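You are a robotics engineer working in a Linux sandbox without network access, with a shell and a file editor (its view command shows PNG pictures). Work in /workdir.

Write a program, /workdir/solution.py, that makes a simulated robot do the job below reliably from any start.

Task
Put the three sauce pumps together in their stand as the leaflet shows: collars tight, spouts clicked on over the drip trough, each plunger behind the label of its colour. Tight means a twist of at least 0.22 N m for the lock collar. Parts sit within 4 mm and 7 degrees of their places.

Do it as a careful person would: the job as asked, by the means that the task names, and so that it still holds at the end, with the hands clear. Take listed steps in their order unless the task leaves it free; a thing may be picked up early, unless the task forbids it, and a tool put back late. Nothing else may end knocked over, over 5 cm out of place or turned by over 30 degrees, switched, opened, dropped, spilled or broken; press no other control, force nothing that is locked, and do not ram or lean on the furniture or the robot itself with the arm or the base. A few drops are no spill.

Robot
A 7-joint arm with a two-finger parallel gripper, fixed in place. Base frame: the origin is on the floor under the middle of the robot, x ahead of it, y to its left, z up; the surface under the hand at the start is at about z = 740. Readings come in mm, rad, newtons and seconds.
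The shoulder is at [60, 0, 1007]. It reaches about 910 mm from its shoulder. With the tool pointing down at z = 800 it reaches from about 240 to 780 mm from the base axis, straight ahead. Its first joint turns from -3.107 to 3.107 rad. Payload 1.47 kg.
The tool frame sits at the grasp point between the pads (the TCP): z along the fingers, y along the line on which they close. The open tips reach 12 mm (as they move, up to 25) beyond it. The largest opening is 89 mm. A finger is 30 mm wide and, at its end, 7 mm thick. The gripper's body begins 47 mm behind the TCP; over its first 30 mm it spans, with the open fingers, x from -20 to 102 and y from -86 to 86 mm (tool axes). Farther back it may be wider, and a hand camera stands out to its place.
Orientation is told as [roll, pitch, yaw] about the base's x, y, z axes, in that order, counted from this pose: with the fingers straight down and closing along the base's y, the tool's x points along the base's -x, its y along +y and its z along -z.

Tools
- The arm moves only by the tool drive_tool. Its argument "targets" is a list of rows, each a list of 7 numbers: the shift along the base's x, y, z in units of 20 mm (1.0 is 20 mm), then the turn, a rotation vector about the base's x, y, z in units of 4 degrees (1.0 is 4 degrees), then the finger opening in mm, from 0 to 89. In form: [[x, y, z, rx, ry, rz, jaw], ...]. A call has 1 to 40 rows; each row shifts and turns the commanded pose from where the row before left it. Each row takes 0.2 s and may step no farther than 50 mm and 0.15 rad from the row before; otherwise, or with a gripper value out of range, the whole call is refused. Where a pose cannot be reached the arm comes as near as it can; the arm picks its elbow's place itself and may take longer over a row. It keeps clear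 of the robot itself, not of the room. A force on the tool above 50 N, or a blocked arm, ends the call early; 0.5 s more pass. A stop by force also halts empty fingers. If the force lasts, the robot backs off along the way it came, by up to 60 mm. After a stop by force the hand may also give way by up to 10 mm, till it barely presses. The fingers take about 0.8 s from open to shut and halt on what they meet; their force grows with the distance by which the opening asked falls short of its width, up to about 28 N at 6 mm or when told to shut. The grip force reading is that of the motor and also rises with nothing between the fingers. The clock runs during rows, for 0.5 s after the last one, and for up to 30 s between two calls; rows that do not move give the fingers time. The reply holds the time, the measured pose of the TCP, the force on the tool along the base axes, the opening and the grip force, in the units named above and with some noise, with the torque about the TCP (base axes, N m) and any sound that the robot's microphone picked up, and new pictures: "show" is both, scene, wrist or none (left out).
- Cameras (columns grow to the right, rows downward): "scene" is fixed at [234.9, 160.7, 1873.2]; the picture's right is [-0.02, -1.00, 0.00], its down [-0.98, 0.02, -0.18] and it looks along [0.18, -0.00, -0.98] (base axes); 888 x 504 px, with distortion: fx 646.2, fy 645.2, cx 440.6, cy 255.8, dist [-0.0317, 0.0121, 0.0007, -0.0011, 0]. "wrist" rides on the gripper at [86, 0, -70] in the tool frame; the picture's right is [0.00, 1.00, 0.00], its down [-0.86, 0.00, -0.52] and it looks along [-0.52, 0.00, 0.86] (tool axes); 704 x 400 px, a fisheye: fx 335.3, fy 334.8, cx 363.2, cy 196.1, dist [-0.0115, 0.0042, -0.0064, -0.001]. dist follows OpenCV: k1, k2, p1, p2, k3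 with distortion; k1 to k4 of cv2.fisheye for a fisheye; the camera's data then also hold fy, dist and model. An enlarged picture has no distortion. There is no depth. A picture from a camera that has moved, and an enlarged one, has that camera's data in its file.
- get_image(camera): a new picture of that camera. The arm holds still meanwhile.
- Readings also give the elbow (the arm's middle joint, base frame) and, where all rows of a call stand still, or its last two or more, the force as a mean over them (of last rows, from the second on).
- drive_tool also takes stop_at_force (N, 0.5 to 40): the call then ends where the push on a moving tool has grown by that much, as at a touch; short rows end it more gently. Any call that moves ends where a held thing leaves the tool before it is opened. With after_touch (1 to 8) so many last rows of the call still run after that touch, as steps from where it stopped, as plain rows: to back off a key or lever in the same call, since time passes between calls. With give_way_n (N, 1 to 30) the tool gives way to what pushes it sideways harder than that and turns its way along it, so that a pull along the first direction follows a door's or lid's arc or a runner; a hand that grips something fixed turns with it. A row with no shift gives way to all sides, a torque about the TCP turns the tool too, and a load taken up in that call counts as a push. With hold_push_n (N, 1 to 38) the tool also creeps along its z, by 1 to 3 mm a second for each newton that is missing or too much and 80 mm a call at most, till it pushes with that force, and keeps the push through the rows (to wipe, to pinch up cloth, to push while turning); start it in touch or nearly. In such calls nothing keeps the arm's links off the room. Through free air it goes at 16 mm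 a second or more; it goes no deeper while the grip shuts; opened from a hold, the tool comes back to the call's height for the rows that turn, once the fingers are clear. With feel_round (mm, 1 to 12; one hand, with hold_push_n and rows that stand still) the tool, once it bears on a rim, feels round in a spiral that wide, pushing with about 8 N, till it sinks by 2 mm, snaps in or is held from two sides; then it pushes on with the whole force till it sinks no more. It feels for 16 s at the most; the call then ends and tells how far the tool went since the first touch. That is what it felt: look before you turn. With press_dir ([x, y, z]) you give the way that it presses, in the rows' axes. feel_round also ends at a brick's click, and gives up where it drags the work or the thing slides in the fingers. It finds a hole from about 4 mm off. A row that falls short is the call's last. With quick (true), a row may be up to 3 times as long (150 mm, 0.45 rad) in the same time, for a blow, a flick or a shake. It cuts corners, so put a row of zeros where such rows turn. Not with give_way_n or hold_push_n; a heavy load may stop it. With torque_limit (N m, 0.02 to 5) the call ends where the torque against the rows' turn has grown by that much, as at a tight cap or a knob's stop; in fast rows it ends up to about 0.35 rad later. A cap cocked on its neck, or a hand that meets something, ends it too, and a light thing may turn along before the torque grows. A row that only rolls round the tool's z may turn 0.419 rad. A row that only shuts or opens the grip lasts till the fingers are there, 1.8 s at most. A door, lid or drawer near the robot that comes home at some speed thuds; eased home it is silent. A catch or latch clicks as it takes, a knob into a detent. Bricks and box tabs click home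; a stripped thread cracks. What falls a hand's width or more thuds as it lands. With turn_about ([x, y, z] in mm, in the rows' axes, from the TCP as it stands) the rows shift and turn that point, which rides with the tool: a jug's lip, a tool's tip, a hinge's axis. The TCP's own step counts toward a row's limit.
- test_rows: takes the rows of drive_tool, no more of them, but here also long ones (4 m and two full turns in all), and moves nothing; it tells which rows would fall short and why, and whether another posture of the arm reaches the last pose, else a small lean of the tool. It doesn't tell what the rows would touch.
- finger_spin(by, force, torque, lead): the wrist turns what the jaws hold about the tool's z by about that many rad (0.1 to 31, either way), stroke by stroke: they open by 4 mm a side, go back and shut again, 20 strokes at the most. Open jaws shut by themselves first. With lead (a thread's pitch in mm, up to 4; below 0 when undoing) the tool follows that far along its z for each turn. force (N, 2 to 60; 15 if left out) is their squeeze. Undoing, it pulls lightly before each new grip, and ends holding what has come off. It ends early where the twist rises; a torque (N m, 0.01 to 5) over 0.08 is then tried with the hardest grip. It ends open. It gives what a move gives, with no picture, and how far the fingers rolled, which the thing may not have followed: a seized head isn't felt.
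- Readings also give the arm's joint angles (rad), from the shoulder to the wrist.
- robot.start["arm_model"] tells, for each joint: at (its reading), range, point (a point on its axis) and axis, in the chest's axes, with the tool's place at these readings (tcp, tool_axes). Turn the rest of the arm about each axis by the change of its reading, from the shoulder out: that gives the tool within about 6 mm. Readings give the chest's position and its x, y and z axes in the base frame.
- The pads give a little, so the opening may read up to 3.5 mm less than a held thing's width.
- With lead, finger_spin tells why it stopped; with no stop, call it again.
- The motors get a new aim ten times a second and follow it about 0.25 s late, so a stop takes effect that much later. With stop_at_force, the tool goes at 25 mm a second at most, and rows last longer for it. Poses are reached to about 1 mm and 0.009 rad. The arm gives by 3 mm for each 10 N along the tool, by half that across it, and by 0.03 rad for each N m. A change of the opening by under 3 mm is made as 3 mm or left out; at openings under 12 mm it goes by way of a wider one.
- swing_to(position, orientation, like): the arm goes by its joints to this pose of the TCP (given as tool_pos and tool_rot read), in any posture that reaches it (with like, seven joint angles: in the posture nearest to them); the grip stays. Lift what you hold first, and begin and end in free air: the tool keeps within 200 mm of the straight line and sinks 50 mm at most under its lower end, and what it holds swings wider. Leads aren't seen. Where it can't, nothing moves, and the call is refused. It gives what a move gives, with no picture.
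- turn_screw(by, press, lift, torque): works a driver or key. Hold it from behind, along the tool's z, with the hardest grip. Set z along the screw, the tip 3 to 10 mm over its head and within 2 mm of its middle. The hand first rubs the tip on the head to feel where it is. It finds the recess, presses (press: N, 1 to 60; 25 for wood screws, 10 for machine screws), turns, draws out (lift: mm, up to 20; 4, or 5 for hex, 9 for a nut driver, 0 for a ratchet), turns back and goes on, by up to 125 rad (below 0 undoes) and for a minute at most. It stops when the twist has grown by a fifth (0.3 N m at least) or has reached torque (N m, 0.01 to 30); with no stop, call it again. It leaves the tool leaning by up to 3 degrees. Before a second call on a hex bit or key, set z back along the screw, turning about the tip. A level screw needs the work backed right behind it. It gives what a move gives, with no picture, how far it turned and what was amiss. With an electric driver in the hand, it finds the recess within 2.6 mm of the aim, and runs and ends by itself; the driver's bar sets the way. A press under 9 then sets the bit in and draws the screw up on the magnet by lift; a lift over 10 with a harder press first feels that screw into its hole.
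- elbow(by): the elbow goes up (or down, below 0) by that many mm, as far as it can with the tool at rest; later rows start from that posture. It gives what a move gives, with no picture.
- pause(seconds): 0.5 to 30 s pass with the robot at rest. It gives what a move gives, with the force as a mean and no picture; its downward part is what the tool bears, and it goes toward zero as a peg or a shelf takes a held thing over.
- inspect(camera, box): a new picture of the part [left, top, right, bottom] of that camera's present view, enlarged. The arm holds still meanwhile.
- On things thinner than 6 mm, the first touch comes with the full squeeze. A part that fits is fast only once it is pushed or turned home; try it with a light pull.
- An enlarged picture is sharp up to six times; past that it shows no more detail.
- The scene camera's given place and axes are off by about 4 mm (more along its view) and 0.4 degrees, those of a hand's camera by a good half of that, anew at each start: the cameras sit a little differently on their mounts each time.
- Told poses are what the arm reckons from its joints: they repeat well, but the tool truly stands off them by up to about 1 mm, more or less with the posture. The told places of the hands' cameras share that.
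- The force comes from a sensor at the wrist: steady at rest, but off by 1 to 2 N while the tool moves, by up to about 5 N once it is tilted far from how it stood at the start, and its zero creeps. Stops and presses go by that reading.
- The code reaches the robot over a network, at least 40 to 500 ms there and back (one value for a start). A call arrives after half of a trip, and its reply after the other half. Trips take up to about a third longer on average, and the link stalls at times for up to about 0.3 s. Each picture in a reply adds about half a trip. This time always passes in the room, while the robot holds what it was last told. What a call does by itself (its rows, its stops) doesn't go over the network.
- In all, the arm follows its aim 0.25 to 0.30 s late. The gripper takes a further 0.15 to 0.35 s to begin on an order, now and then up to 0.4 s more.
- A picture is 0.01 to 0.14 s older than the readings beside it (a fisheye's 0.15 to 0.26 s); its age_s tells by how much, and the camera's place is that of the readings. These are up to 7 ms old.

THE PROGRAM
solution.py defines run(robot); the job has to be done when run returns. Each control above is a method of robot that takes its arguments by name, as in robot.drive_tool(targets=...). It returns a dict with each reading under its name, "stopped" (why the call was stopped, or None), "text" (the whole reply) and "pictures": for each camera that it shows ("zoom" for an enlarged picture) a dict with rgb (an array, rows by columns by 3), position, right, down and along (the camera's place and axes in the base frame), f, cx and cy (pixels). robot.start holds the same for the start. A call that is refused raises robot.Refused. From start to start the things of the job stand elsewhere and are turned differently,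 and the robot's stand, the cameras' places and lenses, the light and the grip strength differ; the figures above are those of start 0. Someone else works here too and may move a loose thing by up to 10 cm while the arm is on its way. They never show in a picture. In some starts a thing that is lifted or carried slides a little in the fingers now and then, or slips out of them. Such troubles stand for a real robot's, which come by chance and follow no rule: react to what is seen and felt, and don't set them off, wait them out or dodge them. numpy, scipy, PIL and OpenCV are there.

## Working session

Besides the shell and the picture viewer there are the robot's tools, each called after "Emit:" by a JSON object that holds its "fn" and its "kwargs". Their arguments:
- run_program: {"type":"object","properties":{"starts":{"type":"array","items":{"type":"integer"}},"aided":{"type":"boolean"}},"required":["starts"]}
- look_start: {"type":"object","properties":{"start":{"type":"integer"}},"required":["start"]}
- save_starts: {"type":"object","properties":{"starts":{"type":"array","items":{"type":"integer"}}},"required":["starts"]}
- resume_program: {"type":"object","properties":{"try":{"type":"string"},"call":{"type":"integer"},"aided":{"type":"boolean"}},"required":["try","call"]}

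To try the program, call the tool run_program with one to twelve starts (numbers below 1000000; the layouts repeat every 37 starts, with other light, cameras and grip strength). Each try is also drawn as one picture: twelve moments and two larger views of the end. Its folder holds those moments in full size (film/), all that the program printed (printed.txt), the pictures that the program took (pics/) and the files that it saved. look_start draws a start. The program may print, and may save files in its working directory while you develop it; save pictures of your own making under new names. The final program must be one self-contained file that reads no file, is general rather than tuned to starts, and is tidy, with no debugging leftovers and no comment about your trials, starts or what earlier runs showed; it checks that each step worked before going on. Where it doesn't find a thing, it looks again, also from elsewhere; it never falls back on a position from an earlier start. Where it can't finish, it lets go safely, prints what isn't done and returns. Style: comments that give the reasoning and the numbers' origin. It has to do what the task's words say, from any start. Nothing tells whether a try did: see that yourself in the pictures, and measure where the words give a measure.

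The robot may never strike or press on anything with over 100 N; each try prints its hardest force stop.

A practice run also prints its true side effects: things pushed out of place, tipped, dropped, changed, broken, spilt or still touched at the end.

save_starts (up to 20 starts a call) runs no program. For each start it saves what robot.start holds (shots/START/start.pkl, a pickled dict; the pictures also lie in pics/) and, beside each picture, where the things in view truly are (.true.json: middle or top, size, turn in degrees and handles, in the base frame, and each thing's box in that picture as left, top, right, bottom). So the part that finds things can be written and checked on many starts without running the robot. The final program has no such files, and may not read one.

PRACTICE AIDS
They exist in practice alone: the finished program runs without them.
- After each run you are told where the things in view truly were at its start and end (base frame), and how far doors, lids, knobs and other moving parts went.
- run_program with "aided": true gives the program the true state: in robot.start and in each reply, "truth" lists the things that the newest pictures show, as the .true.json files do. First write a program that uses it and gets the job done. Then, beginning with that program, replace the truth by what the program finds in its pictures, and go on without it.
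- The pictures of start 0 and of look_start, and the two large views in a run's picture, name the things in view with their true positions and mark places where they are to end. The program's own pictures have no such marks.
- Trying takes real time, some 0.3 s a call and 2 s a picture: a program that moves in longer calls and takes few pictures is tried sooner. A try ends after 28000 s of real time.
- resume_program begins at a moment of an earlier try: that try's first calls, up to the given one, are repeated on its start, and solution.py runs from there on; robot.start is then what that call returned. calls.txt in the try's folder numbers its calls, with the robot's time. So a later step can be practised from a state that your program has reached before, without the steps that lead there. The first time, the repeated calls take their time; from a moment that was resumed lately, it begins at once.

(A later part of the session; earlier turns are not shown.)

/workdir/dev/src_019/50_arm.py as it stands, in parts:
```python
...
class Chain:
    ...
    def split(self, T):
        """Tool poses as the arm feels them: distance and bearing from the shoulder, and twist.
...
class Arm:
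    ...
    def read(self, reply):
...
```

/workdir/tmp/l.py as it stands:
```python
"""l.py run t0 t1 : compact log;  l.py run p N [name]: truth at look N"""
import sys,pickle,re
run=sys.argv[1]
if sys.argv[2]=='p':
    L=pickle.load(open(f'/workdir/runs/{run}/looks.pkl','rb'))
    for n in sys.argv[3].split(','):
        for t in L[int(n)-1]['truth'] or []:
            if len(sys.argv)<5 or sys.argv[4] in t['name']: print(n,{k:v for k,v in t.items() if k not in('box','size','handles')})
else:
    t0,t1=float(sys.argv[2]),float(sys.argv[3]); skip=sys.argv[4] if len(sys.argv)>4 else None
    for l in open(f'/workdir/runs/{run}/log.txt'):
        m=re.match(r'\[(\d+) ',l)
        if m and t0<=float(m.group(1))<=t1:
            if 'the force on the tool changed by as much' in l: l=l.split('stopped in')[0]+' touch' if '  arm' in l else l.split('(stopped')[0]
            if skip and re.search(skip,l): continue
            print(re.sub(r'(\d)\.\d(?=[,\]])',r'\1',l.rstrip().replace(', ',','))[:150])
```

View /workdir/runs/019_start196/film.png

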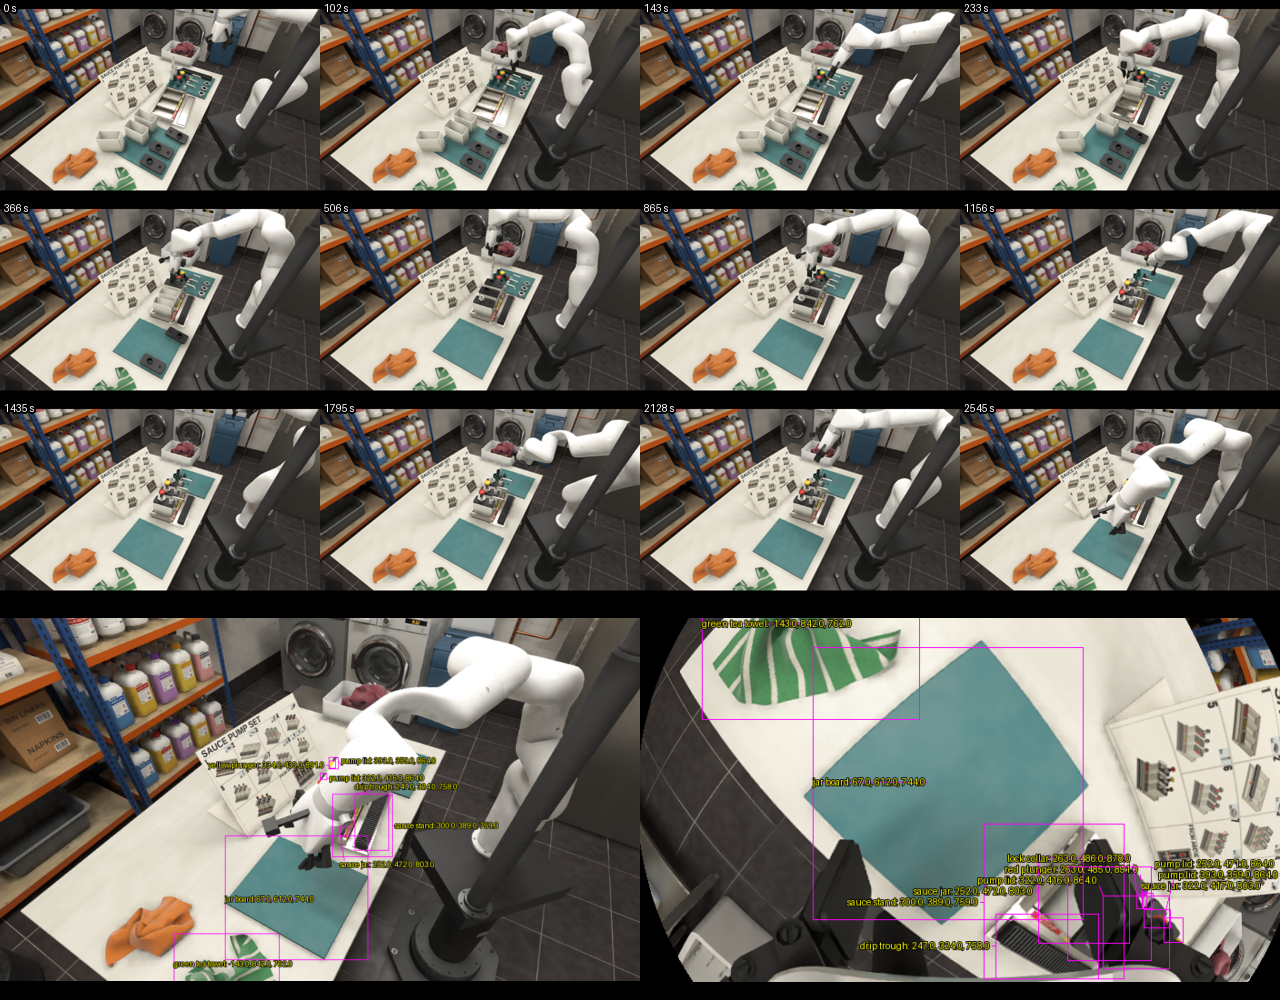

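```bash
cd /workdir; python3 tmp/l.py 019_start196 1148 1310; cat tmp/v.py; sed -n 384,460p runs/019_start196/log.txt | grep -v "sits?" | cut -c1-160
```

```text
[1148 p90] sits? yellow plunger 1.31 [-0,0,-0] 0.45 0.07
[1148 p90] plan brown plunger [560,193,760] final [405,375,847] 0.0 cost 10.35 w 34 48.0 lean 39 45 twist 129 36
[1156 p91] refined brown plunger 1.13 [560,194,762] [0,0,2] 81.78
[1163 p92] refined brown plunger 1.22 [560,193,761] [0,-0,-0] 81.94
[1175 p92] gripped [0,0,0] 33.5 [-0,0,-0]
[1184 p93] load brown plunger 1.28 1.28 [4,1,2] [-0,-0,0]
[1184 p93] base barrel 0.0 [0,0,0] 0.0
[1193 p93]   arm [400,350,988] 33.5 [-0,0,0]  touch
[1193 p93] firmer [0,0,48] [-0,0,0]
[1194 p93]   arm [401,349,988] 33.5 [-0,0,0]  touch
[1194 p93] lowered [0,-0,48] [-0,0,0]
[1198 p94] load brown plunger 1.31 1.31 [-0,-0,0] [-0,0,-0]
[1198 p94] base barrel 0.0 [0,0,0] 0.0
[1203 p94]   arm [401,350,988] 33.5 [-0,-0,-0]  touch
[1203 p94] firmer [0,-0,48] [-0,-0,-0]
[1220 p94] felt [2,-2,46] [-1,2,5]
[1222 p94]   arm [403,347,985] 33.5 [-1,-0,-0]  touch
[1222 p94] lowered [2,-2,45] [-1,-0,-0]
[1226 p95] load brown plunger 1.3 1.3 [1,0,-1] [0,-1,0]
[1226 p95] base barrel 0.0 [0,0,0] 0.0
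[1234 p95]   arm [401,350,985] 33.5 [-0,0,-0]  touch
[1234 p95] firmer [0,0,48] [-0,0,-0]
[1251 p95] felt [1,-2,46] [0,0,7]
[1253 p95]   arm [401,347,982] 33.2 [-0,0,-0]  touch
[1253 p95] lowered [0,-2,45] [-0,0,-0]
[1254 p95] TROUBLE the brown plunger does not go home
[1258 p96] load brown plunger 1.3 1.3 [2,-0,-2] [0,-0,-0]
[1258 p96] base tray 1.45 [-0,1,-0] -0.02
[1267 p96]   arm [564,182,867] 33.2 [-0,0,-0]  touch
[1267 p96] firmer [0,0,32] [-0,0,-0]
[1268 p96]   arm [564,181,867] 33.2 [-1,-0,-0]  touch
[1268 p96] lowered [0,-0,31] [-1,-0,-0]
[1272 p97] load brown plunger 1.33 1.33 [0,0,-0] [0,-0,0]
[1272 p97] base tray 1.46 [0,-0,-0] 0.01
[1281 p97]   arm [564,182,867] 33.2 [-0,0,-1]  touch
[1281 p97] firmer [0,0,32] [-0,0,-1]
[1287 p97]   arm [564,183,831] 33.2 [-1,0,-0] stopped in row 10: it sank and bears again,or is held from two sides; []
[1287 p97] felt [0,1,-3] [-1,0,-0]
[1289 p97] lowered [2,1,-6] [-0,1,4]
[1308 p101] gone? brown plunger [571,206,795] 0.01
[1308 p101] sits? drip trough 0.0 [0,0,0] 0.0 0.0
[1308 p101] sits? yellow plunger 0.0 [0,0,0] 0.0 0.0
[1308 p101] sits? red plunger 0.0 [0,0,0] 0.0 0.0
[1308 p101] sits? plunger 0.0 [0,0,0] 0.0 0.0
[1308 p101] examined [571,206,795] missing ['plunger'] 143.32
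[1308 p101] lead stand [507,175,770] 3.5
from lib import *
# usage: v.py run size model(0/1) n n n ...
R=Run(sys.argv[1]); size=int(sys.argv[2]); model=int(sys.argv[3])
ims=[R.show(int(n),size,model) for n in sys.argv[4:]]
k=max(1,1600//size)
cv2.imwrite('tmp/a.png',vcat([hcat(ims[i:i+k]) for i in range(0,len(ims),k)]))
[1918 p167] gone? plunger [217.3, 512.3, 761.5] 0.99
[1918 p167] examined [211.4, 513.0, 761.1] missing ['plunger'] 479.83
[1918 p167] lead stand [507.1, 175.0, 770.9] 3.5
[1964 p170] examined [507.1, 175.0, 770.9] missing ['plunger'] 497.83
[1964 p170] lead plunger [282.7, 366.7, 829.2] 2.4
[1988 p173] examined [282.7, 366.7, 829.2] missing ['plunger'] 527.59
[1988 p173] lead stand [71.8, 611.8, 744.6] 2.0
[2026 p176] examined [71.8, 611.8, 744.6] missing ['plunger'] 547.57
[2061 p181] lead plunger [68.7, 923.0, 752.8] 2.69
[2078 p182] found brown plunger [58.3, 1001.2, 769.0] 64.6 0.69
[2078 p182] examined [68.7, 923.0, 752.8] missing [] 555.3
[2078 p182] TROUBLE there is no way to take hold of the brown plunger
[2078 p182]   route faults 1 10
[2085 p183] gone? brown plunger [61.6, 1004.5, 753.3] 0.46
[2085 p183] examined [58.3, 1001.2, 769.0] missing ['plunger'] 559.71
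[2085 p183] lead stand [507.1, 175.0, 770.9] 3.5
[2110 p186] examined [507.1, 175.0, 770.9] missing ['plunger'] 577.19
[2110 p186] lead stand [301.1, 391.3, 759.0] 2.0
[2133 p189] examined [301.1, 391.3, 759.0] missing ['plunger'] 606.27
[2133 p189] lead stand [71.8, 611.8, 744.6] 2.0
[2171 p192] examined [71.8, 611.8, 744.6] missing ['plunger'] 627.28
[2206 p197] lead plunger [67.8, 927.1, 752.0] 2.65
[2224 p198] examined [67.8, 927.1, 752.0] missing ['plunger'] 634.63
[2240 p202] lead plunger [55.1, 857.7, 786.3] 0.38
[2253 p203] examined [55.1, 857.7, 786.3] missing ['plunger'] 641.84
[2253 p203] found brown plunger [65.4, 928.4, 759.8] 94.85 0.6
[2253 p203] TROUBLE there is no way to take hold of the brown plunger
[2262 p204] gone? brown plunger [67.0, 925.9, 752.9] 0.54
[2262 p204] examined [65.4, 928.4, 759.8] missing ['plunger'] 646.3
```

```bash
cd /workdir/tmp; python3 v.py 019_start196 530 0 92 93 96 98 99 100; python3 - <<'E'
import re
print(open('/workdir/runs/019_start196/calls.txt').read().split('\n')[520:560])
E
```

```text
['521 1199.5 s drive_tool', '522 1201.3 s drive_tool', '523 1202.8 s drive_tool', '524 1220.2 s drive_tool', '525 1221.6 s drive_tool', '526 1223.0 s drive_tool', '527 1224.0 s drive_tool', '528 1225.5 s drive_tool', '529 1225.7 s inspect', '530 1226.9 s drive_tool', '531 1228.7 s drive_tool', '532 1229.9 s drive_tool', '533 1231.1 s drive_tool', '534 1232.3 s drive_tool', '535 1234.0 s drive_tool', '536 1251.4 s drive_tool', '537 1252.9 s drive_tool', '538 1254.2 s drive_tool', '539 1255.7 s drive_tool', '540 1258.5 s drive_tool', '541 1258.8 s inspect', '542 1260.0 s drive_tool', '543 1261.8 s drive_tool', '544 1263.0 s drive_tool', '545 1264.2 s drive_tool', '546 1265.4 s drive_tool', '547 1267.1 s drive_tool', '548 1268.5 s drive_tool',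 '549 1269.7 s drive_tool', '550 1270.7 s drive_tool', '551 1272.1 s drive_tool', '552 1272.4 s inspect', '553 1273.7 s drive_tool', '554 1275.7 s drive_tool', '555 1276.8 s drive_tool', '556 1278.0 s drive_tool', '557 1279.2 s drive_tool', '558 1280.9 s drive_tool', '559 1287.4 s drive_tool', '560 1288.6 s drive_tool']
```

View /workdir/tmp/a.png

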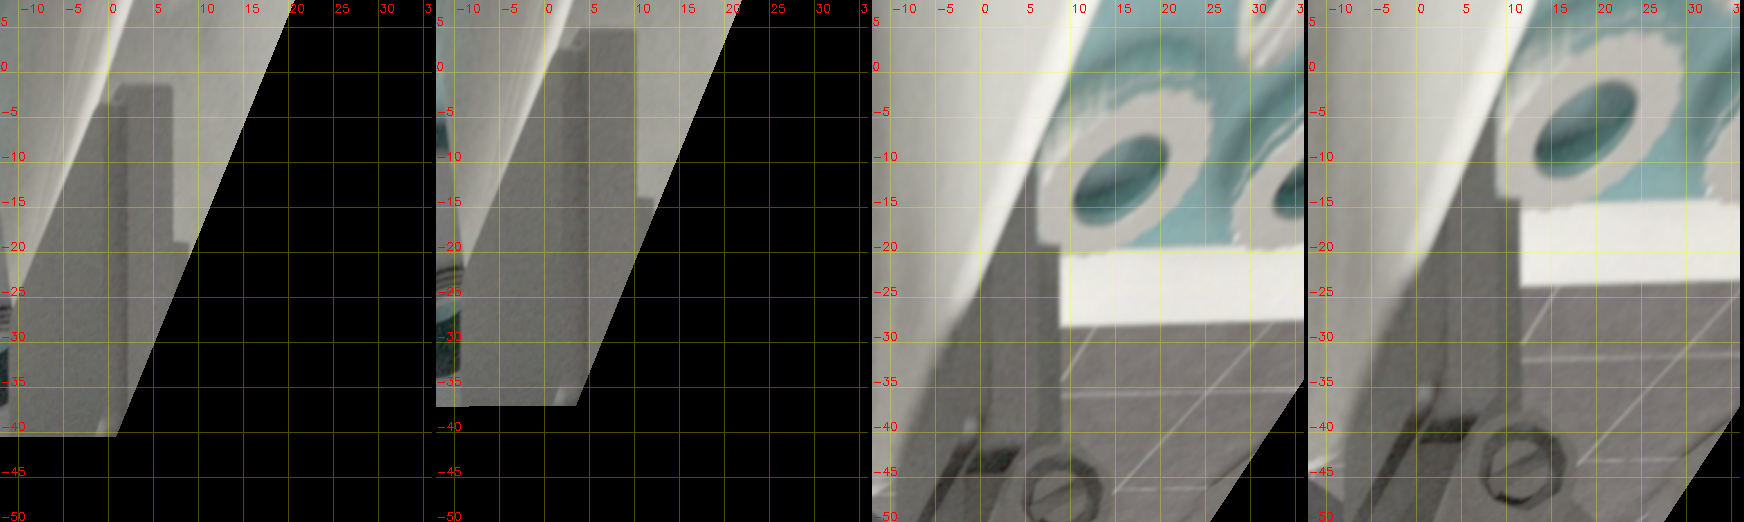

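```bash
cd /workdir; python3 tmp/v.py 019_start196 530 0 92 93 96 98 99 100; ls -la tmp/a.png
```

```text
-rw-r--r-- 1 agent agent 1851559 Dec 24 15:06 tmp/a.png
```

View /workdir/tmp/a.png

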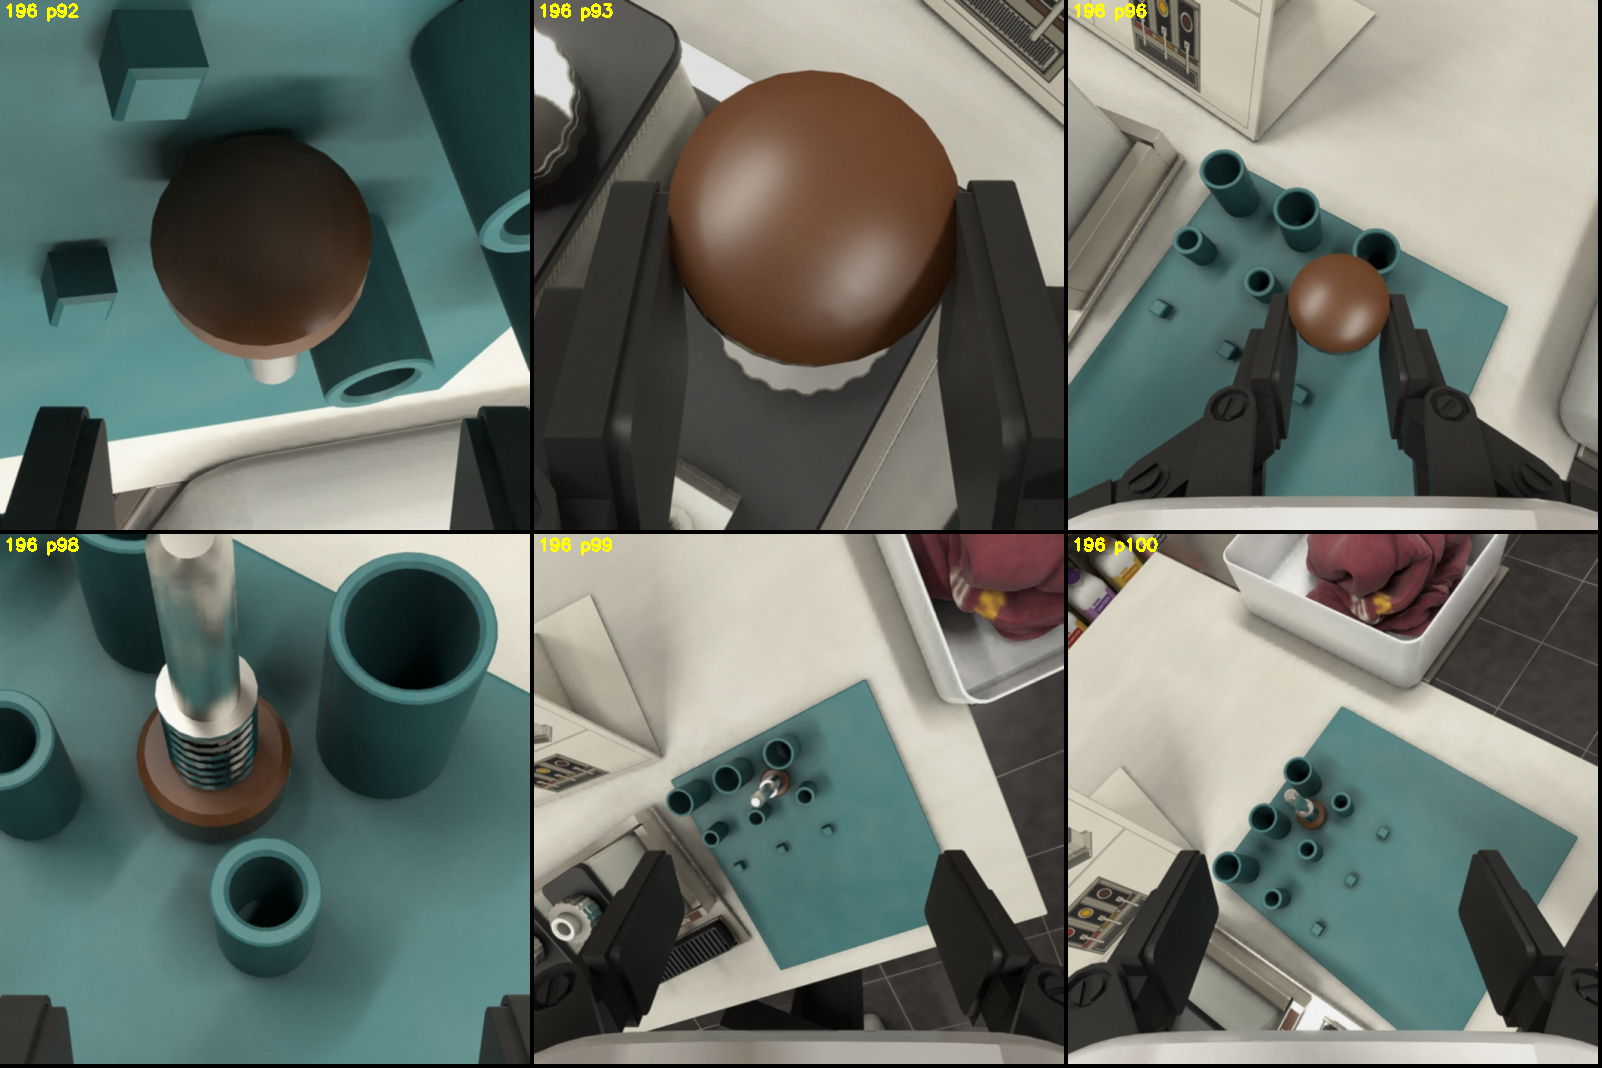

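```bash
cd /workdir; for s in 176 178 181 188 196; do echo == $s; grep -n -B4 -A8 "not as it was\|not where" runs/019_start$s/log.txt | grep -v "sits?\|  arm" | cut -c1-150 | head -24; done
```

```text
== 176
30-[78 p10] found lid [95.3, 619.6, 763.6] 0.35 0.9
31-[78 p10] examined [158.0, 557.7, 761.4] missing [] 60.48
32-[78 p10] plan drip trough [721.2, 101.1, 758.2] final [372.2, 362.5, 748.4] 0.12 cost 4.0 w 40 54.0 lean 1 0 twist 36 80
33-[92 p11] refined drip trough 0.67 [716.9, 101.8, 757.7] [-4.4, 0.7, -0.6] 0.3
34:[92 p11] TROUBLE the drip trough is not as it was seen before
35-[101 p14] gone? drip trough [717.1, 101.9, 757.2] 0.98
37-[101 p14] found drip trough [717.1, 101.9, 757.2] 0.07 0.98
38-[101 p14] examined [716.9, 101.8, 757.7] missing [] 92.62
39-[101 p14] plan drip trough [717.1, 101.9, 757.2] final [372.2, 362.5, 748.4] 0.12 cost 5.41 w 40 54.0 lean 0 0 twist 38 84
40-[134 p15] refined drip trough 0.72 [716.9, 102.2, 757.1] [-0.2, 0.3, -0.1] 0.05
41-[140 p16] refined drip trough 0.78 [716.6, 102.1, 757.4] [-0.3, -0.1, 0.3] 0.18
42-[149 p16] gripped [-0.2, 1.0, 0.8] 40.0 [-0.1, 0.0, 1.7]
--
100-[381 p41] lowered [0.4, -0.2, -0.5] [0.2, 0.4, 0.6]
102-[385 p42] plan barrel [662.9, 329.8, 812.4] final [421.5, 519.0, 766.8] 0.0 cost 1.21 w 24 38.0 lean 15 15 twist 1 -1
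103-[389 p43] refined barrel 0.92 [663.9, 328.7, 813.0] [1.0, -1.1, 0.7] 0.21
104:[389 p43] TROUBLE the barrel is not where it was
105-[397 p46] gone? barrel [775.5, 252.2, 811.5] 0.81
--
131-[502 p53] lowered [0.1, 0.2, -1.1] [-0.5, 0.3, 0.5]
133-[505 p54] plan barrel [827.9, 320.1, 803.7] final [537.6, 381.2, 766.8] 0.0 cost 4.23 w 24 38.0 lean 30 30 twist 7 31
134-[509 p55] refined barrel 0.65 [828.0, 319.9, 803.8] [0.1, -0.2, 0.1] 0.11
135:[509 p55] TROUBLE the barrel is not as it was seen before
136-[516 p58] gone? barrel [828.1, 320.1, 803.5] 0.76
== 178
30-[34 p7] found mat [69.6, 610.1, 744.5] 0.38 1.21
31-[34 p7] plan drip trough [574.3, 102.8, 757.2] final [215.5, 346.9, 748.3] 0.14 cost 5.06 w 40 54.0 lean 0 0 twist 34 71
32-[70 p8] refined drip trough 0.81 [573.3, 103.6, 757.3] [-1.0, 0.7, 0.1] 0.12
33-[76 p9] refined drip trough 0.44 [573.3, 103.6, 757.3] [0.0, 0.0, 0.0] 0.12
34:[76 p9] TROUBLE the drip trough is not as it was seen before
35-[92 p12] gone? drip trough [573.3, 103.6, 757.3] 0.1
37-[92 p12] found drip trough [585.9, 145.7, 757.5] 1.09 1.02
38-[92 p12] examined [573.3, 103.6, 757.3] missing [] 86.55
39-[92 p12] plan drip trough [585.9, 145.7, 757.5] final [215.5, 346.9, 748.3] 0.14 cost 8.58 w 40 54.0 lean 1 0 twist 33 80
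40-[125 p13] refined drip trough 0.79 [584.5, 145.6, 757.1] [-1.4, -0.1, -0.4] 0.07
41-[131 p14] refined drip trough 0.84 [584.7, 145.8, 757.5] [0.2, 0.2, 0.4] 0.27
42-[141 p14] gripped [0.1, -0.0, -0.7] 40.0 [-0.1, 0.2, 0.2]
== 181
212-[1154 p82] lowered [0.8, 0.0, -3.5] [0.0, 0.3, 1.2]
214-[1158 p83] plan plunger [227.8, 603.7, 765.9] REST [637.9, 207.2, 749.4] 0.44 cost 9.39 w 34 48.0 lean 32 60 twist 58 -97
215-[1168 p84] refined plunger 0.01 [227.8, 603.7, 765.9] [0.0, 0.0, 0.0] 88.4
216:[1168 p84] TROUBLE the plunger is not as it was seen before
217-[1183 p87] gone? plunger [227.8, 603.7, 765.9] 0.0
222-[1183 p87] examined [227.8, 603.7, 765.9] missing ['plunger'] 157.21
223-[1183 p87] lead stand [573.5, 175.2, 770.4] 3.5
== 188
32-[85 p10] found spout [541.9, 106.4, 775.4] 2.58 0.82
33-[85 p10] examined [427.1, 239.0, 752.5] missing [] 270.88
34-[85 p10] plan drip trough [609.0, 67.8, 758.3] final [278.2, 304.2, 748.3] 0.17 cost 4.19 w 40 54.0 lean 1 0 twist 39 81
35-[119 p11] refined drip trough 0.67 [608.9, 67.4, 757.7] [-0.2, -0.5, -0.6] 0.32
36:[119 p11] TROUBLE the drip trough is not as it was seen before
37-[130 p14] gone? drip trough [609.2, 67.4, 757.2] 0.96
38-[130 p14] gone? barrel [734.3, 231.9, 804.1] 0.67
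39-[130 p14] gone? spout [452.9, 194.5, 777.4] 0.64
41-[130 p14] found drip trough [609.3, 67.3, 757.5] 0.63 0.96
42-[130 p14] found spout [454.3, 241.6, 777.9] 3.72 0.85
43-[130 p14] examined [608.9, 67.4, 757.7] missing ['barrel'] 451.46
44-[130 p14] lead barrel [734.5, 232.0, 803.3] 9.86
== 196
42-[156 p17] examined [249.2, 325.5, 758.0] missing [] 67.74
43-[156 p17] plan jar [183.5, 604.7, 802.2] final [394.3, 363.7, 748.0] 0.0 cost 1.05 w 56 70.0 lean 0 0 twist -33 4
44-[161 p18] refined jar 1.29 [183.3, 603.8, 802.4] [-0.2, -1.0, 0.1] 0.12
45-[166 p19] refined jar 0.52 [183.2, 604.0, 802.3] [-0.1, 0.2, -0.1] 0.11
46:[166 p19] TROUBLE the jar is not as it was seen before
47-[175 p22] gone? jar [183.2, 604.0, 802.3] 0.18
52-[175 p22] found jar [152.8, 603.0, 802.4] 0.46 1.26
53-[175 p22] examined [183.2, 604.0, 802.3] missing [] 76.54
54-[175 p22] plan jar [120.8, 667.0, 802.3] final [394.3, 363.7, 748.0] 0.0 cost 5.59 w 2.5 16.5 lean 0 0 twist 47 -86
--
309-[1546 p128] examined [405.7, 375.7, 847.0] missing [] 252.55
310-[1546 p128] plan brown plunger [48.1, 880.9, 786.7] final [405.7, 375.7, 847.0] 0.0 cost 8.41 w 34 48.0 lean 51 45 twist -19 -41
311-[1552 p129] refined brown plunger 0.19 [48.1, 880.9, 786.7] [0.0, 0.0, 0.0] 6.08
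312:[1552 p129] TROUBLE the brown plunger is not as it was seen before
313-[1558 p130] gone? brown plunger [46.2, 884.9, 786.4] 0.69
318-[1558 p130] examined [48.1, 880.9, 786.7] missing ['plunger'] 255.48
319-[1558 p130] lead stand [507.1, 175.0, 770.9] 3.5
--
349-[1710 p148] examined [522.7, 264.9, 761.6] missing [] 345.94
350-[1710 p148] plan plunger [413.6, 303.2, 906.4] REST [527.5, 250.7, 749.4] 0.0 cost 5.84 w 34 48.0 lean 54 15 twist -71 2
351-[1738 p149] refined plunger 0.0 [413.6, 303.2, 906.4] [0.0, 0.0, 0.0] 66.64
352-[1743 p150] refined plunger 0.0 [413.6, 303.2, 906.4] [0.0, 0.0, 0.0] 66.64
353:[1743 p150] TROUBLE the plunger is not as it was seen before
354-[1757 p153] gone? plunger [416.2, 301.7, 760.3] 0.69
```

```bash
cd /workdir; grep -n TROUBLE runs/019_start188/log.txt runs/019_start180/log.txt | cut -c1-140; python3 tmp/l.py 019_start180 60 420 'sits\?|touch'
```

```text
runs/019_start188/log.txt:36:[119 p11] TROUBLE the drip trough is not as it was seen before
runs/019_start188/log.txt:60:[263 p23] TROUBLE the fingers did not close on the spout
runs/019_start188/log.txt:92:[416 p37] TROUBLE a move ended early (stopped in row 5: the force on the tool changed by as much as was asked; 
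runs/019_start188/log.txt:246:[1308 p101] TROUBLE the brown plunger slipped out of the fingers
runs/019_start188/log.txt:296:[1594 p124] TROUBLE the brown plunger slipped out of the fingers
runs/019_start188/log.txt:303:[1610 p127] TROUBLE there is no way to take hold of the brown plunger
runs/019_start188/log.txt:318:[1701 p134] TROUBLE the brown plunger slipped out of the fingers
runs/019_start180/log.txt:63:[254 p22] TROUBLE the jar cannot be put there as it is held
runs/019_start180/log.txt:70:[286 p26] TROUBLE the jar is not as it was seen before
runs/019_start180/log.txt:84:[333 p32] TROUBLE the jar cannot be put there as it is held
runs/019_start180/log.txt:102:[425 p40] TROUBLE the lid slipped out of the fingers
[77 p8] refined drip trough 0.75 [607,139,757] [-1,0,-0] 0.24
[84 p9] refined drip trough 0.81 [607,139,757] [-0,0,-0] 0.09
[97 p9] gripped [0,0,0] 40.0 [-0,0,1]
[106 p10] load drip trough 0.99 0.99 [1,-0,0] [-0,0,-0]
[106 p10] base stand 1.39 [-0,-0,0] 0.0
[117 p10] lowered [0,0,0] [-0,-0,0]
[122 p11] plan jar [159,719,802] final [421,389,748] 0.0 cost 3.0 w 56 70.0 lean 15 15 twist -33 0
[131 p12] refined jar 1.12 [159,717,802] [0,-1,0] 0.13
[137 p13] refined jar 1.2 [159,717,802] [0,-0,0] 0.1
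[149 p13] gripped [0,0,-0] 56.0 [0,-0,0]
[158 p14] load jar 1.07 1.07 [-0,-0,-0] [-0,0,0]
[158 p14] base stand 1.29 [0,-0,0] 0.07
[172 p14] lowered [0,0,-0] [-0,-0,0]
[176 p15] plan jar [220,669,802] final [355,450,748] 0.0 cost 1.47 w 56 70.0 lean 15 15 twist -28 -10
[181 p16] refined jar 1.23 [220,669,802] [0,-0,-0] 0.01
[186 p17] refined jar 1.25 [220,669,802] [0,0,0] 0.08
[198 p17] gripped [0,-0,0] 56.0 [-0,0,0]
[205 p18] load jar 1.02 1.02 [-0,-1,0] [-0,0,-0]
[205 p18] base stand 1.3 [-0,0,0] -0.02
[218 p18] lowered [0,0,-0] [-0,0,-0]
[222 p19] plan jar [111,815,802] final [289,511,748] 0.0 cost 4.92 w 56 70.0 lean 30 30 twist -26 -19
[229 p20] refined jar 1.25 [112,815,802] [0,-0,-0] 0.15
[234 p21] refined jar 1.2 [112,815,802] [-0,0,0] 0.34
[246 p21] gripped [0,-0,0] 56.0 [-0,-0,0]
[254 p22] load jar 1.09 1.09 [-1,-1,2] [-0,-0,0]
[254 p22] base stand 0.0 [0,0,0] 0.0
[254 p22] TROUBLE the jar cannot be put there as it is held
[260 p23] load jar 1.19 1.19 [1,0,1] [0,0,0]
[272 p23] lowered [0,0,-1] [-0,0,0]
[276 p24] plan jar [197,696,802] final [289,511,748] 0.0 cost 1.61 w 56 70.0 lean 15 15 twist 62 -19
[280 p25] refined jar 1.21 [197,695,802] [-0,-0,-0] 0.04
[286 p26] refined jar 0.54 [197,695,802] [-0,0,-0] 0.03
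[286 p26] TROUBLE the jar is not as it was seen before
[300 p29] gone? jar [197,695,802] 0.11
[300 p29] found jar [124,749,802] 0.03 1.21
[300 p29] examined [197,695,802] missing [] 62.79
[300 p29] plan jar [124,749,802] final [289,511,748] 0.0 cost 4.63 w 56 70.0 lean 30 30 twist 56 -19
[308 p30] refined jar 1.28 [124,748,802] [-0,-0,0] 0.03
[313 p31] refined jar 1.23 [124,749,802] [-0,0,0] 0.09
[325 p31] gripped [0,0,0] 56.0 [-0,-0,0]
[333 p32] load jar 1.12 1.12 [-1,-0,-0] [-0,0,-0]
[333 p32] base stand 0.0 [0,0,0] 0.0
[333 p32] TROUBLE the jar cannot be put there as it is held
[337 p33] load jar 1.21 1.21 [0,-0,1] [0,0,0]
[349 p33] lowered [-0,0,-1] [-0,-0,0]
[353 p34] plan jar [135,720,802] final [289,511,748] 0.0 cost 1.29 w 56 70.0 lean 15 15 twist 11 -19
[358 p35] refined jar 1.26 [135,719,802] [-0,-0,-0] 0.06
[363 p36] refined jar 1.25 [135,719,802] [0,-0,0] 0.13
[375 p36] gripped [0,-0,-0] 56.0 [-0,0,-0]
[381 p37] load jar 1.1 1.1 [-0,-0,0] [0,0,-0]
[381 p37] base stand 0.0 [0,0,0] 0.0
[390 p37] lowered [-0,0,-1] [0,-0,0]
[394 p38] plan lid [130,546,762] final [420,389,850] 0.0 cost 4.08 w 60 74.0 lean 1 0 twist -33 0
[400 p39] refined lid 1.0 [129,545,760] [-1,-0,-1] 0.17
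[406 p40] refined lid 1.01 [129,545,760] [-0,-0,-0] 0.1
[418 p40] gripped [0,-0,-0] 60.1 [0,0,0]
```

```bash
cd /workdir; python3 tmp/l.py 019_start188 0 480 'sits\?|touch|found (jar|lid|collar)' | tail -62; echo ....; python3 tmp/l.py 019_start188 1200 1800 'sits\?|touch'
```

```text
[85 p10] found spout [541,106,775] 2.58 0.82
[85 p10] examined [427,239,752] missing [] 270.88
[85 p10] plan drip trough [609,67,758] final [278,304,748] 0.17 cost 4.19 w 40 54.0 lean 1 0 twist 39 81
[119 p11] refined drip trough 0.67 [608,67,757] [-0,-0,-0] 0.32
[119 p11] TROUBLE the drip trough is not as it was seen before
[130 p14] gone? drip trough [609,67,757] 0.96
[130 p14] gone? barrel [734,231,804] 0.67
[130 p14] gone? spout [452,194,777] 0.64
[130 p14] found drip trough [609,67,757] 0.63 0.96
[130 p14] found spout [454,241,777] 3.72 0.85
[130 p14] examined [608,67,757] missing ['barrel'] 451.46
[130 p14] lead barrel [734,232,803] 9.86
[170 p17] found barrel [734,232,803] 0.07 0.72
[170 p17] examined [734,232,803] missing [] 475.16
[170 p17] plan drip trough [608,67,757] final [278,304,748] 0.17 cost 5.28 w 40 54.0 lean 0 0 twist 36 77
[196 p18] refined drip trough 0.68 [608,67,758] [-0,0,0] 0.45
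[202 p19] refined drip trough 0.71 [608,67,757] [0,0,-0] 0.21
[213 p19] gripped [0,0,0] 39.9 [-0,0,0]
[222 p20] load drip trough 0.93 0.93 [0,-0,0] [0,-0,-0]
[222 p20] base stand 1.24 [-0,0,0] -0.17
[232 p20] lowered [0,-0,0] [-0,0,0]
[236 p21] plan spout [454,241,777] REST [589,33,748] 0.3 cost 1.77 w 10 24.0 lean 4 0 twist -76 -4
[245 p22] refined spout 0.65 [453,242,778] [-0,0,0] 5.35
[250 p23] refined spout 0.69 [453,242,779] [-0,0,0] 5.45
[260 p23] gripped [-0,0,-0] 0.0 [0,0,-0]
[263 p23] TROUBLE the fingers did not close on the spout
[277 p26] gone? red plunger [429,237,752] 0.71
[277 p26] gone? spout [452,241,777] 0.52
[277 p26] found red plunger [428,238,752] 81.8 0.72
[277 p26] found spout [453,193,775] 3.68 0.76
[277 p26] examined [453,242,779] missing [] 660.69
[277 p26] plan jar [229,576,802] final [426,327,748] 0.0 cost 1.04 w 56 70.0 lean 1 0 twist -31 4
[311 p27] refined jar 1.23 [229,575,802] [0,-1,0] 0.07
[316 p28] refined jar 1.17 [229,575,802] [0,0,0] 0.11
[325 p28] gripped [-0,0,0] 56.1 [-0,0,0]
[331 p29] load jar 1.13 1.13 [0,0,0] [-0,-0,0]
[331 p29] base stand 1.03 [-0,-0,0] 0.01
[342 p29] lowered [-0,0,-0] [-0,0,0]
[346 p30] plan jar [169,639,803] final [361,390,748] 0.0 cost 1.07 w 56 70.0 lean 0 0 twist -37 -7
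[351 p31] refined jar 1.22 [169,639,802] [-0,0,-0] 0.16
[356 p32] refined jar 1.22 [168,639,802] [-0,-0,0] 0.13
[366 p32] gripped [-0,0,0] 56.1 [-0,0,0]
[372 p33] load jar 1.09 1.09 [-0,0,-0] [0,-0,-0]
[372 p33] base stand 1.11 [-0,0,0] -0.06
[383 p33] lowered [0,0,0] [-0,0,0]
[387 p34] plan jar [108,703,802] final [297,453,748] 0.0 cost 1.63 w 56 70.0 lean 15 15 twist -43 -17
[392 p35] refined jar 1.17 [108,703,802] [0,-0,-0] 0.14
[397 p36] refined jar 1.09 [108,703,802] [-0,0,0] 0.28
[407 p36] gripped [-1,0,0] 56.1 [-0,0,0]
[413 p37] load jar 0.53 0.78 [-2,-3,2] [-0,-1,-0]
[413 p37] base stand 1.25 [0,0,0] 0.27
[416 p37] TROUBLE a move ended early
[420 p38] load jar 0.7 0.85 [-3,2,16] [-0,2,-0]
[423 p39] load jar 0.96 1.06 [0,0,1] [0,-1,0]
[433 p39] lowered [-0,-0,-0] [-0,0,-1]
[449 p43] examined [294,448,902] missing [] 665.52
[449 p43] plan jar [206,585,802] final [297,453,748] 0.0 cost 1.51 w 56 70.0 lean 0 0 twist 12 -16
[452 p44] refined jar 1.25 [206,583,802] [0,-1,0] 0.09
[457 p45] refined jar 1.23 [206,584,802] [-0,0,0] 0.05
[467 p45] gripped [0,-0,0] 56.1 [-0,-0,0]
[472 p46] load jar 1.07 1.07 [-0,0,-0] [0,-0,-0]
[472 p46] base stand 1.19 [-0,0,0] 0.04
....
[1200 p92] refined spout 0.94 [497,150,777] [-0,0,0] 0.16
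[1205 p93] refined spout 1.0 [497,150,776] [0,-0,-0] 0.26
[1215 p93] gripped [-0,0,-0] 20.1 [-0,1,-0]
[1221 p94] load spout 1.07 1.07 [0,1,0] [0,0,-0]
[1221 p94] base lid 0.92 [0,-1,-0] 1.41
[1231 p94] lowered [0,0,-0] [-0,0,0]
[1233 p94] pushed 12 0 [0,0,-0]
[1235 p94] pushed 19 0 [0,0,-1] heard: snap
[1239 p95] plan yellow plunger [560,212,796] final [375,402,847] 0.0 cost 0.98 w 34 48.0 lean 0 0 twist 6 -5
[1244 p96] refined yellow plunger 1.24 [560,212,795] [0,-0,-0] 0.09
[1250 p97] refined yellow plunger 1.28 [561,212,795] [0,0,0] 0.05
[1260 p97] gripped [0,0,0] 33.6 [0,0,-0]
[1266 p98] load yellow plunger 1.19 1.19 [-1,0,1] [1,1,0]
[1266 p98] base barrel 1.14 [0,0,-0] 0.01
[1278 p98] lowered [-0,0,-2] [0,0,0]
[1282 p99] plan brown plunger [604,169,794] final [438,339,847] 0.0 cost 0.97 w 34 48.0 lean 1 0 twist 1 5
[1287 p100] refined brown plunger 1.13 [604,168,794] [0,-0,-0] 0.58
[1292 p101] refined brown plunger 1.26 [604,168,794] [-0,-0,0] 0.36
[1302 p101] gripped [-0,0,-0] 33.6 [0,0,-0]
[1308 p101]   arm [481,308,1010] 24.0 [-0,0,-0] stopped in row 8: the held thing left the tool; the commanded pose is  ['heard: thud']
[1308 p101] TROUBLE the brown plunger slipped out of the fingers
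[1319 p104] found brown plunger [563,367,759] 91.48 0.76
[1319 p104] examined [481,309,957] missing [] 745.28
[1319 p104] plan red plunger [430,237,753] REST [101,450,754] 81.85 cost 2.19 w 13.5 27.5 lean 12 8 twist -81 -48
[1354 p105] refined red plunger 0.99 [430,237,753] [0,-0,0] 81.83
[1359 p106] refined red plunger 1.05 [428,239,751] [-1,2,-1] 82.61
[1369 p106] gripped [-0,-0,0] 14.7 [0,1,2]
[1379 p107] load red plunger 0.78 0.8 [1,0,0] [-0,2,1]
[1389 p107] lowered [0,0,2] [0,0,0]
[1409 p111] gone? red plunger [69,484,761] 0.02
[1409 p111] found red plunger [86,499,760] 82.55 0.79
[1409 p111] examined [69,484,761] missing [] 773.82
[1409 p111] plan red plunger [86,499,760] final [309,465,847] 0.0 cost 7.51 w 34 48.0 lean 38 45 twist 31 -46
[1409 p111]   route faults 1 15
[1433 p112] refined red plunger 1.19 [87,497,760] [0,-1,-0] 82.2
[1438 p113] refined red plunger 1.23 [86,499,761] [-1,1,1] 82.01
[1448 p113] gripped [-0,-0,-0] 33.9 [0,0,0]
[1458 p114] load red plunger 1.33 1.33 [1,1,-0] [0,0,0]
[1458 p114] base barrel 0.0 [0,0,0] 0.0
[1470 p114] lowered [-0,0,-0] [-0,0,1]
[1473 p115] plan brown plunger [563,367,759] REST [66,451,754] 82.02 cost 2.24 w 13.5 27.5 lean 2 8 twist -84 51
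[1485 p116] refined brown plunger 0.81 [559,369,759] [-3,2,0] 91.02
[1490 p117] refined brown plunger 0.84 [559,369,759] [-0,-0,-0] 90.57
[1500 p117] gripped [-0,0,-0] 15.6 [0,0,-0]
[1513 p118] load brown plunger 0.65 0.65 [-1,0,0] [0,-1,-0]
[1523 p118] lowered [-0,0,-1] [0,0,0]
[1543 p122] gone? brown plunger [100,482,761] 0.45
[1543 p122] found brown plunger [155,534,759] 82.04 0.8
[1543 p122] examined [100,482,761] missing [] 806.33
[1543 p122] plan brown plunger [155,534,759] final [438,339,847] 0.0 cost 7.91 w 34 48.0 lean 38 45 twist 141 36
[1572 p123] refined brown plunger 1.1 [154,533,759] [-0,-0,0] 82.32
[1578 p124] refined brown plunger 1.17 [154,533,760] [-0,0,0] 82.29
[1588 p124] gripped [-0,-0,0] 33.9 [0,0,-0]
[1594 p124]   arm [187,489,1016] 24.0 [0,0,-0] stopped in row 10: the held thing left the tool; the commanded pose is ['heard: thud']
[1594 p124] TROUBLE the brown plunger slipped out of the fingers
[1610 p127] found brown plunger [325,375,817] 98.38 1.18
[1610 p127] examined [224,496,981] missing [] 851.0
[1610 p127] TROUBLE there is no way to take hold of the brown plunger
[1652 p130] gone? brown plunger [325,376,817] 0.62
[1652 p130] found brown plunger [247,493,754] 80.11 0.86
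[1652 p130] examined [325,375,817] missing [] 866.13
[1652 p130] plan brown plunger [247,493,754] REST [101,450,754] 81.85 cost 2.25 w 13.5 27.5 lean 16 8 twist 58 -48
[1672 p131] refined brown plunger 0.89 [246,491,752] [-1,-1,-2] 82.31
[1677 p132] refined brown plunger 1.03 [246,490,751] [-0,-0,-1] 82.37
[1687 p132] gripped [0,-0,0] 14.7 [0,0,3]
[1696 p133] load brown plunger 0.61 0.76 [-2,1,4] [1,7,0]
[1699 p134] load brown plunger 0.74 0.8 [-1,0,-10] [1,-25,0]
[1701 p134]   arm [53,521,847] 3.6 [0,0,-0] stopped in row 2: the held thing left the tool; the commanded pose is  []
[1701 p134] TROUBLE the brown plunger slipped out of the fingers
[1718 p137] found brown plunger [87,459,759] 82.54 0.86
[1718 p137] examined [68,482,817] missing [] 876.69
[1718 p137] plan brown plunger [87,459,759] final [438,339,847] 0.0 cost 7.83 w 34 48.0 lean 38 45 twist 48 36
[1726 p138] refined brown plunger 1.22 [90,459,759] [2,0,0] 81.9
[1732 p139] refined brown plunger 1.24 [88,460,760] [-1,1,0] 81.8
[1742 p139] gripped [-0,0,-0] 33.3 [0,0,0]
[1752 p140] load brown plunger 1.33 1.33 [1,-0,-0] [0,0,-0]
[1752 p140] base barrel 0.0 [0,0,0] 0.0
[1762 p140] lowered [0,-0,-0] [0,0,0]
[1779 p144] examined [337,365,759] missing [] 879.51
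[1779 p144] END 879.51
```

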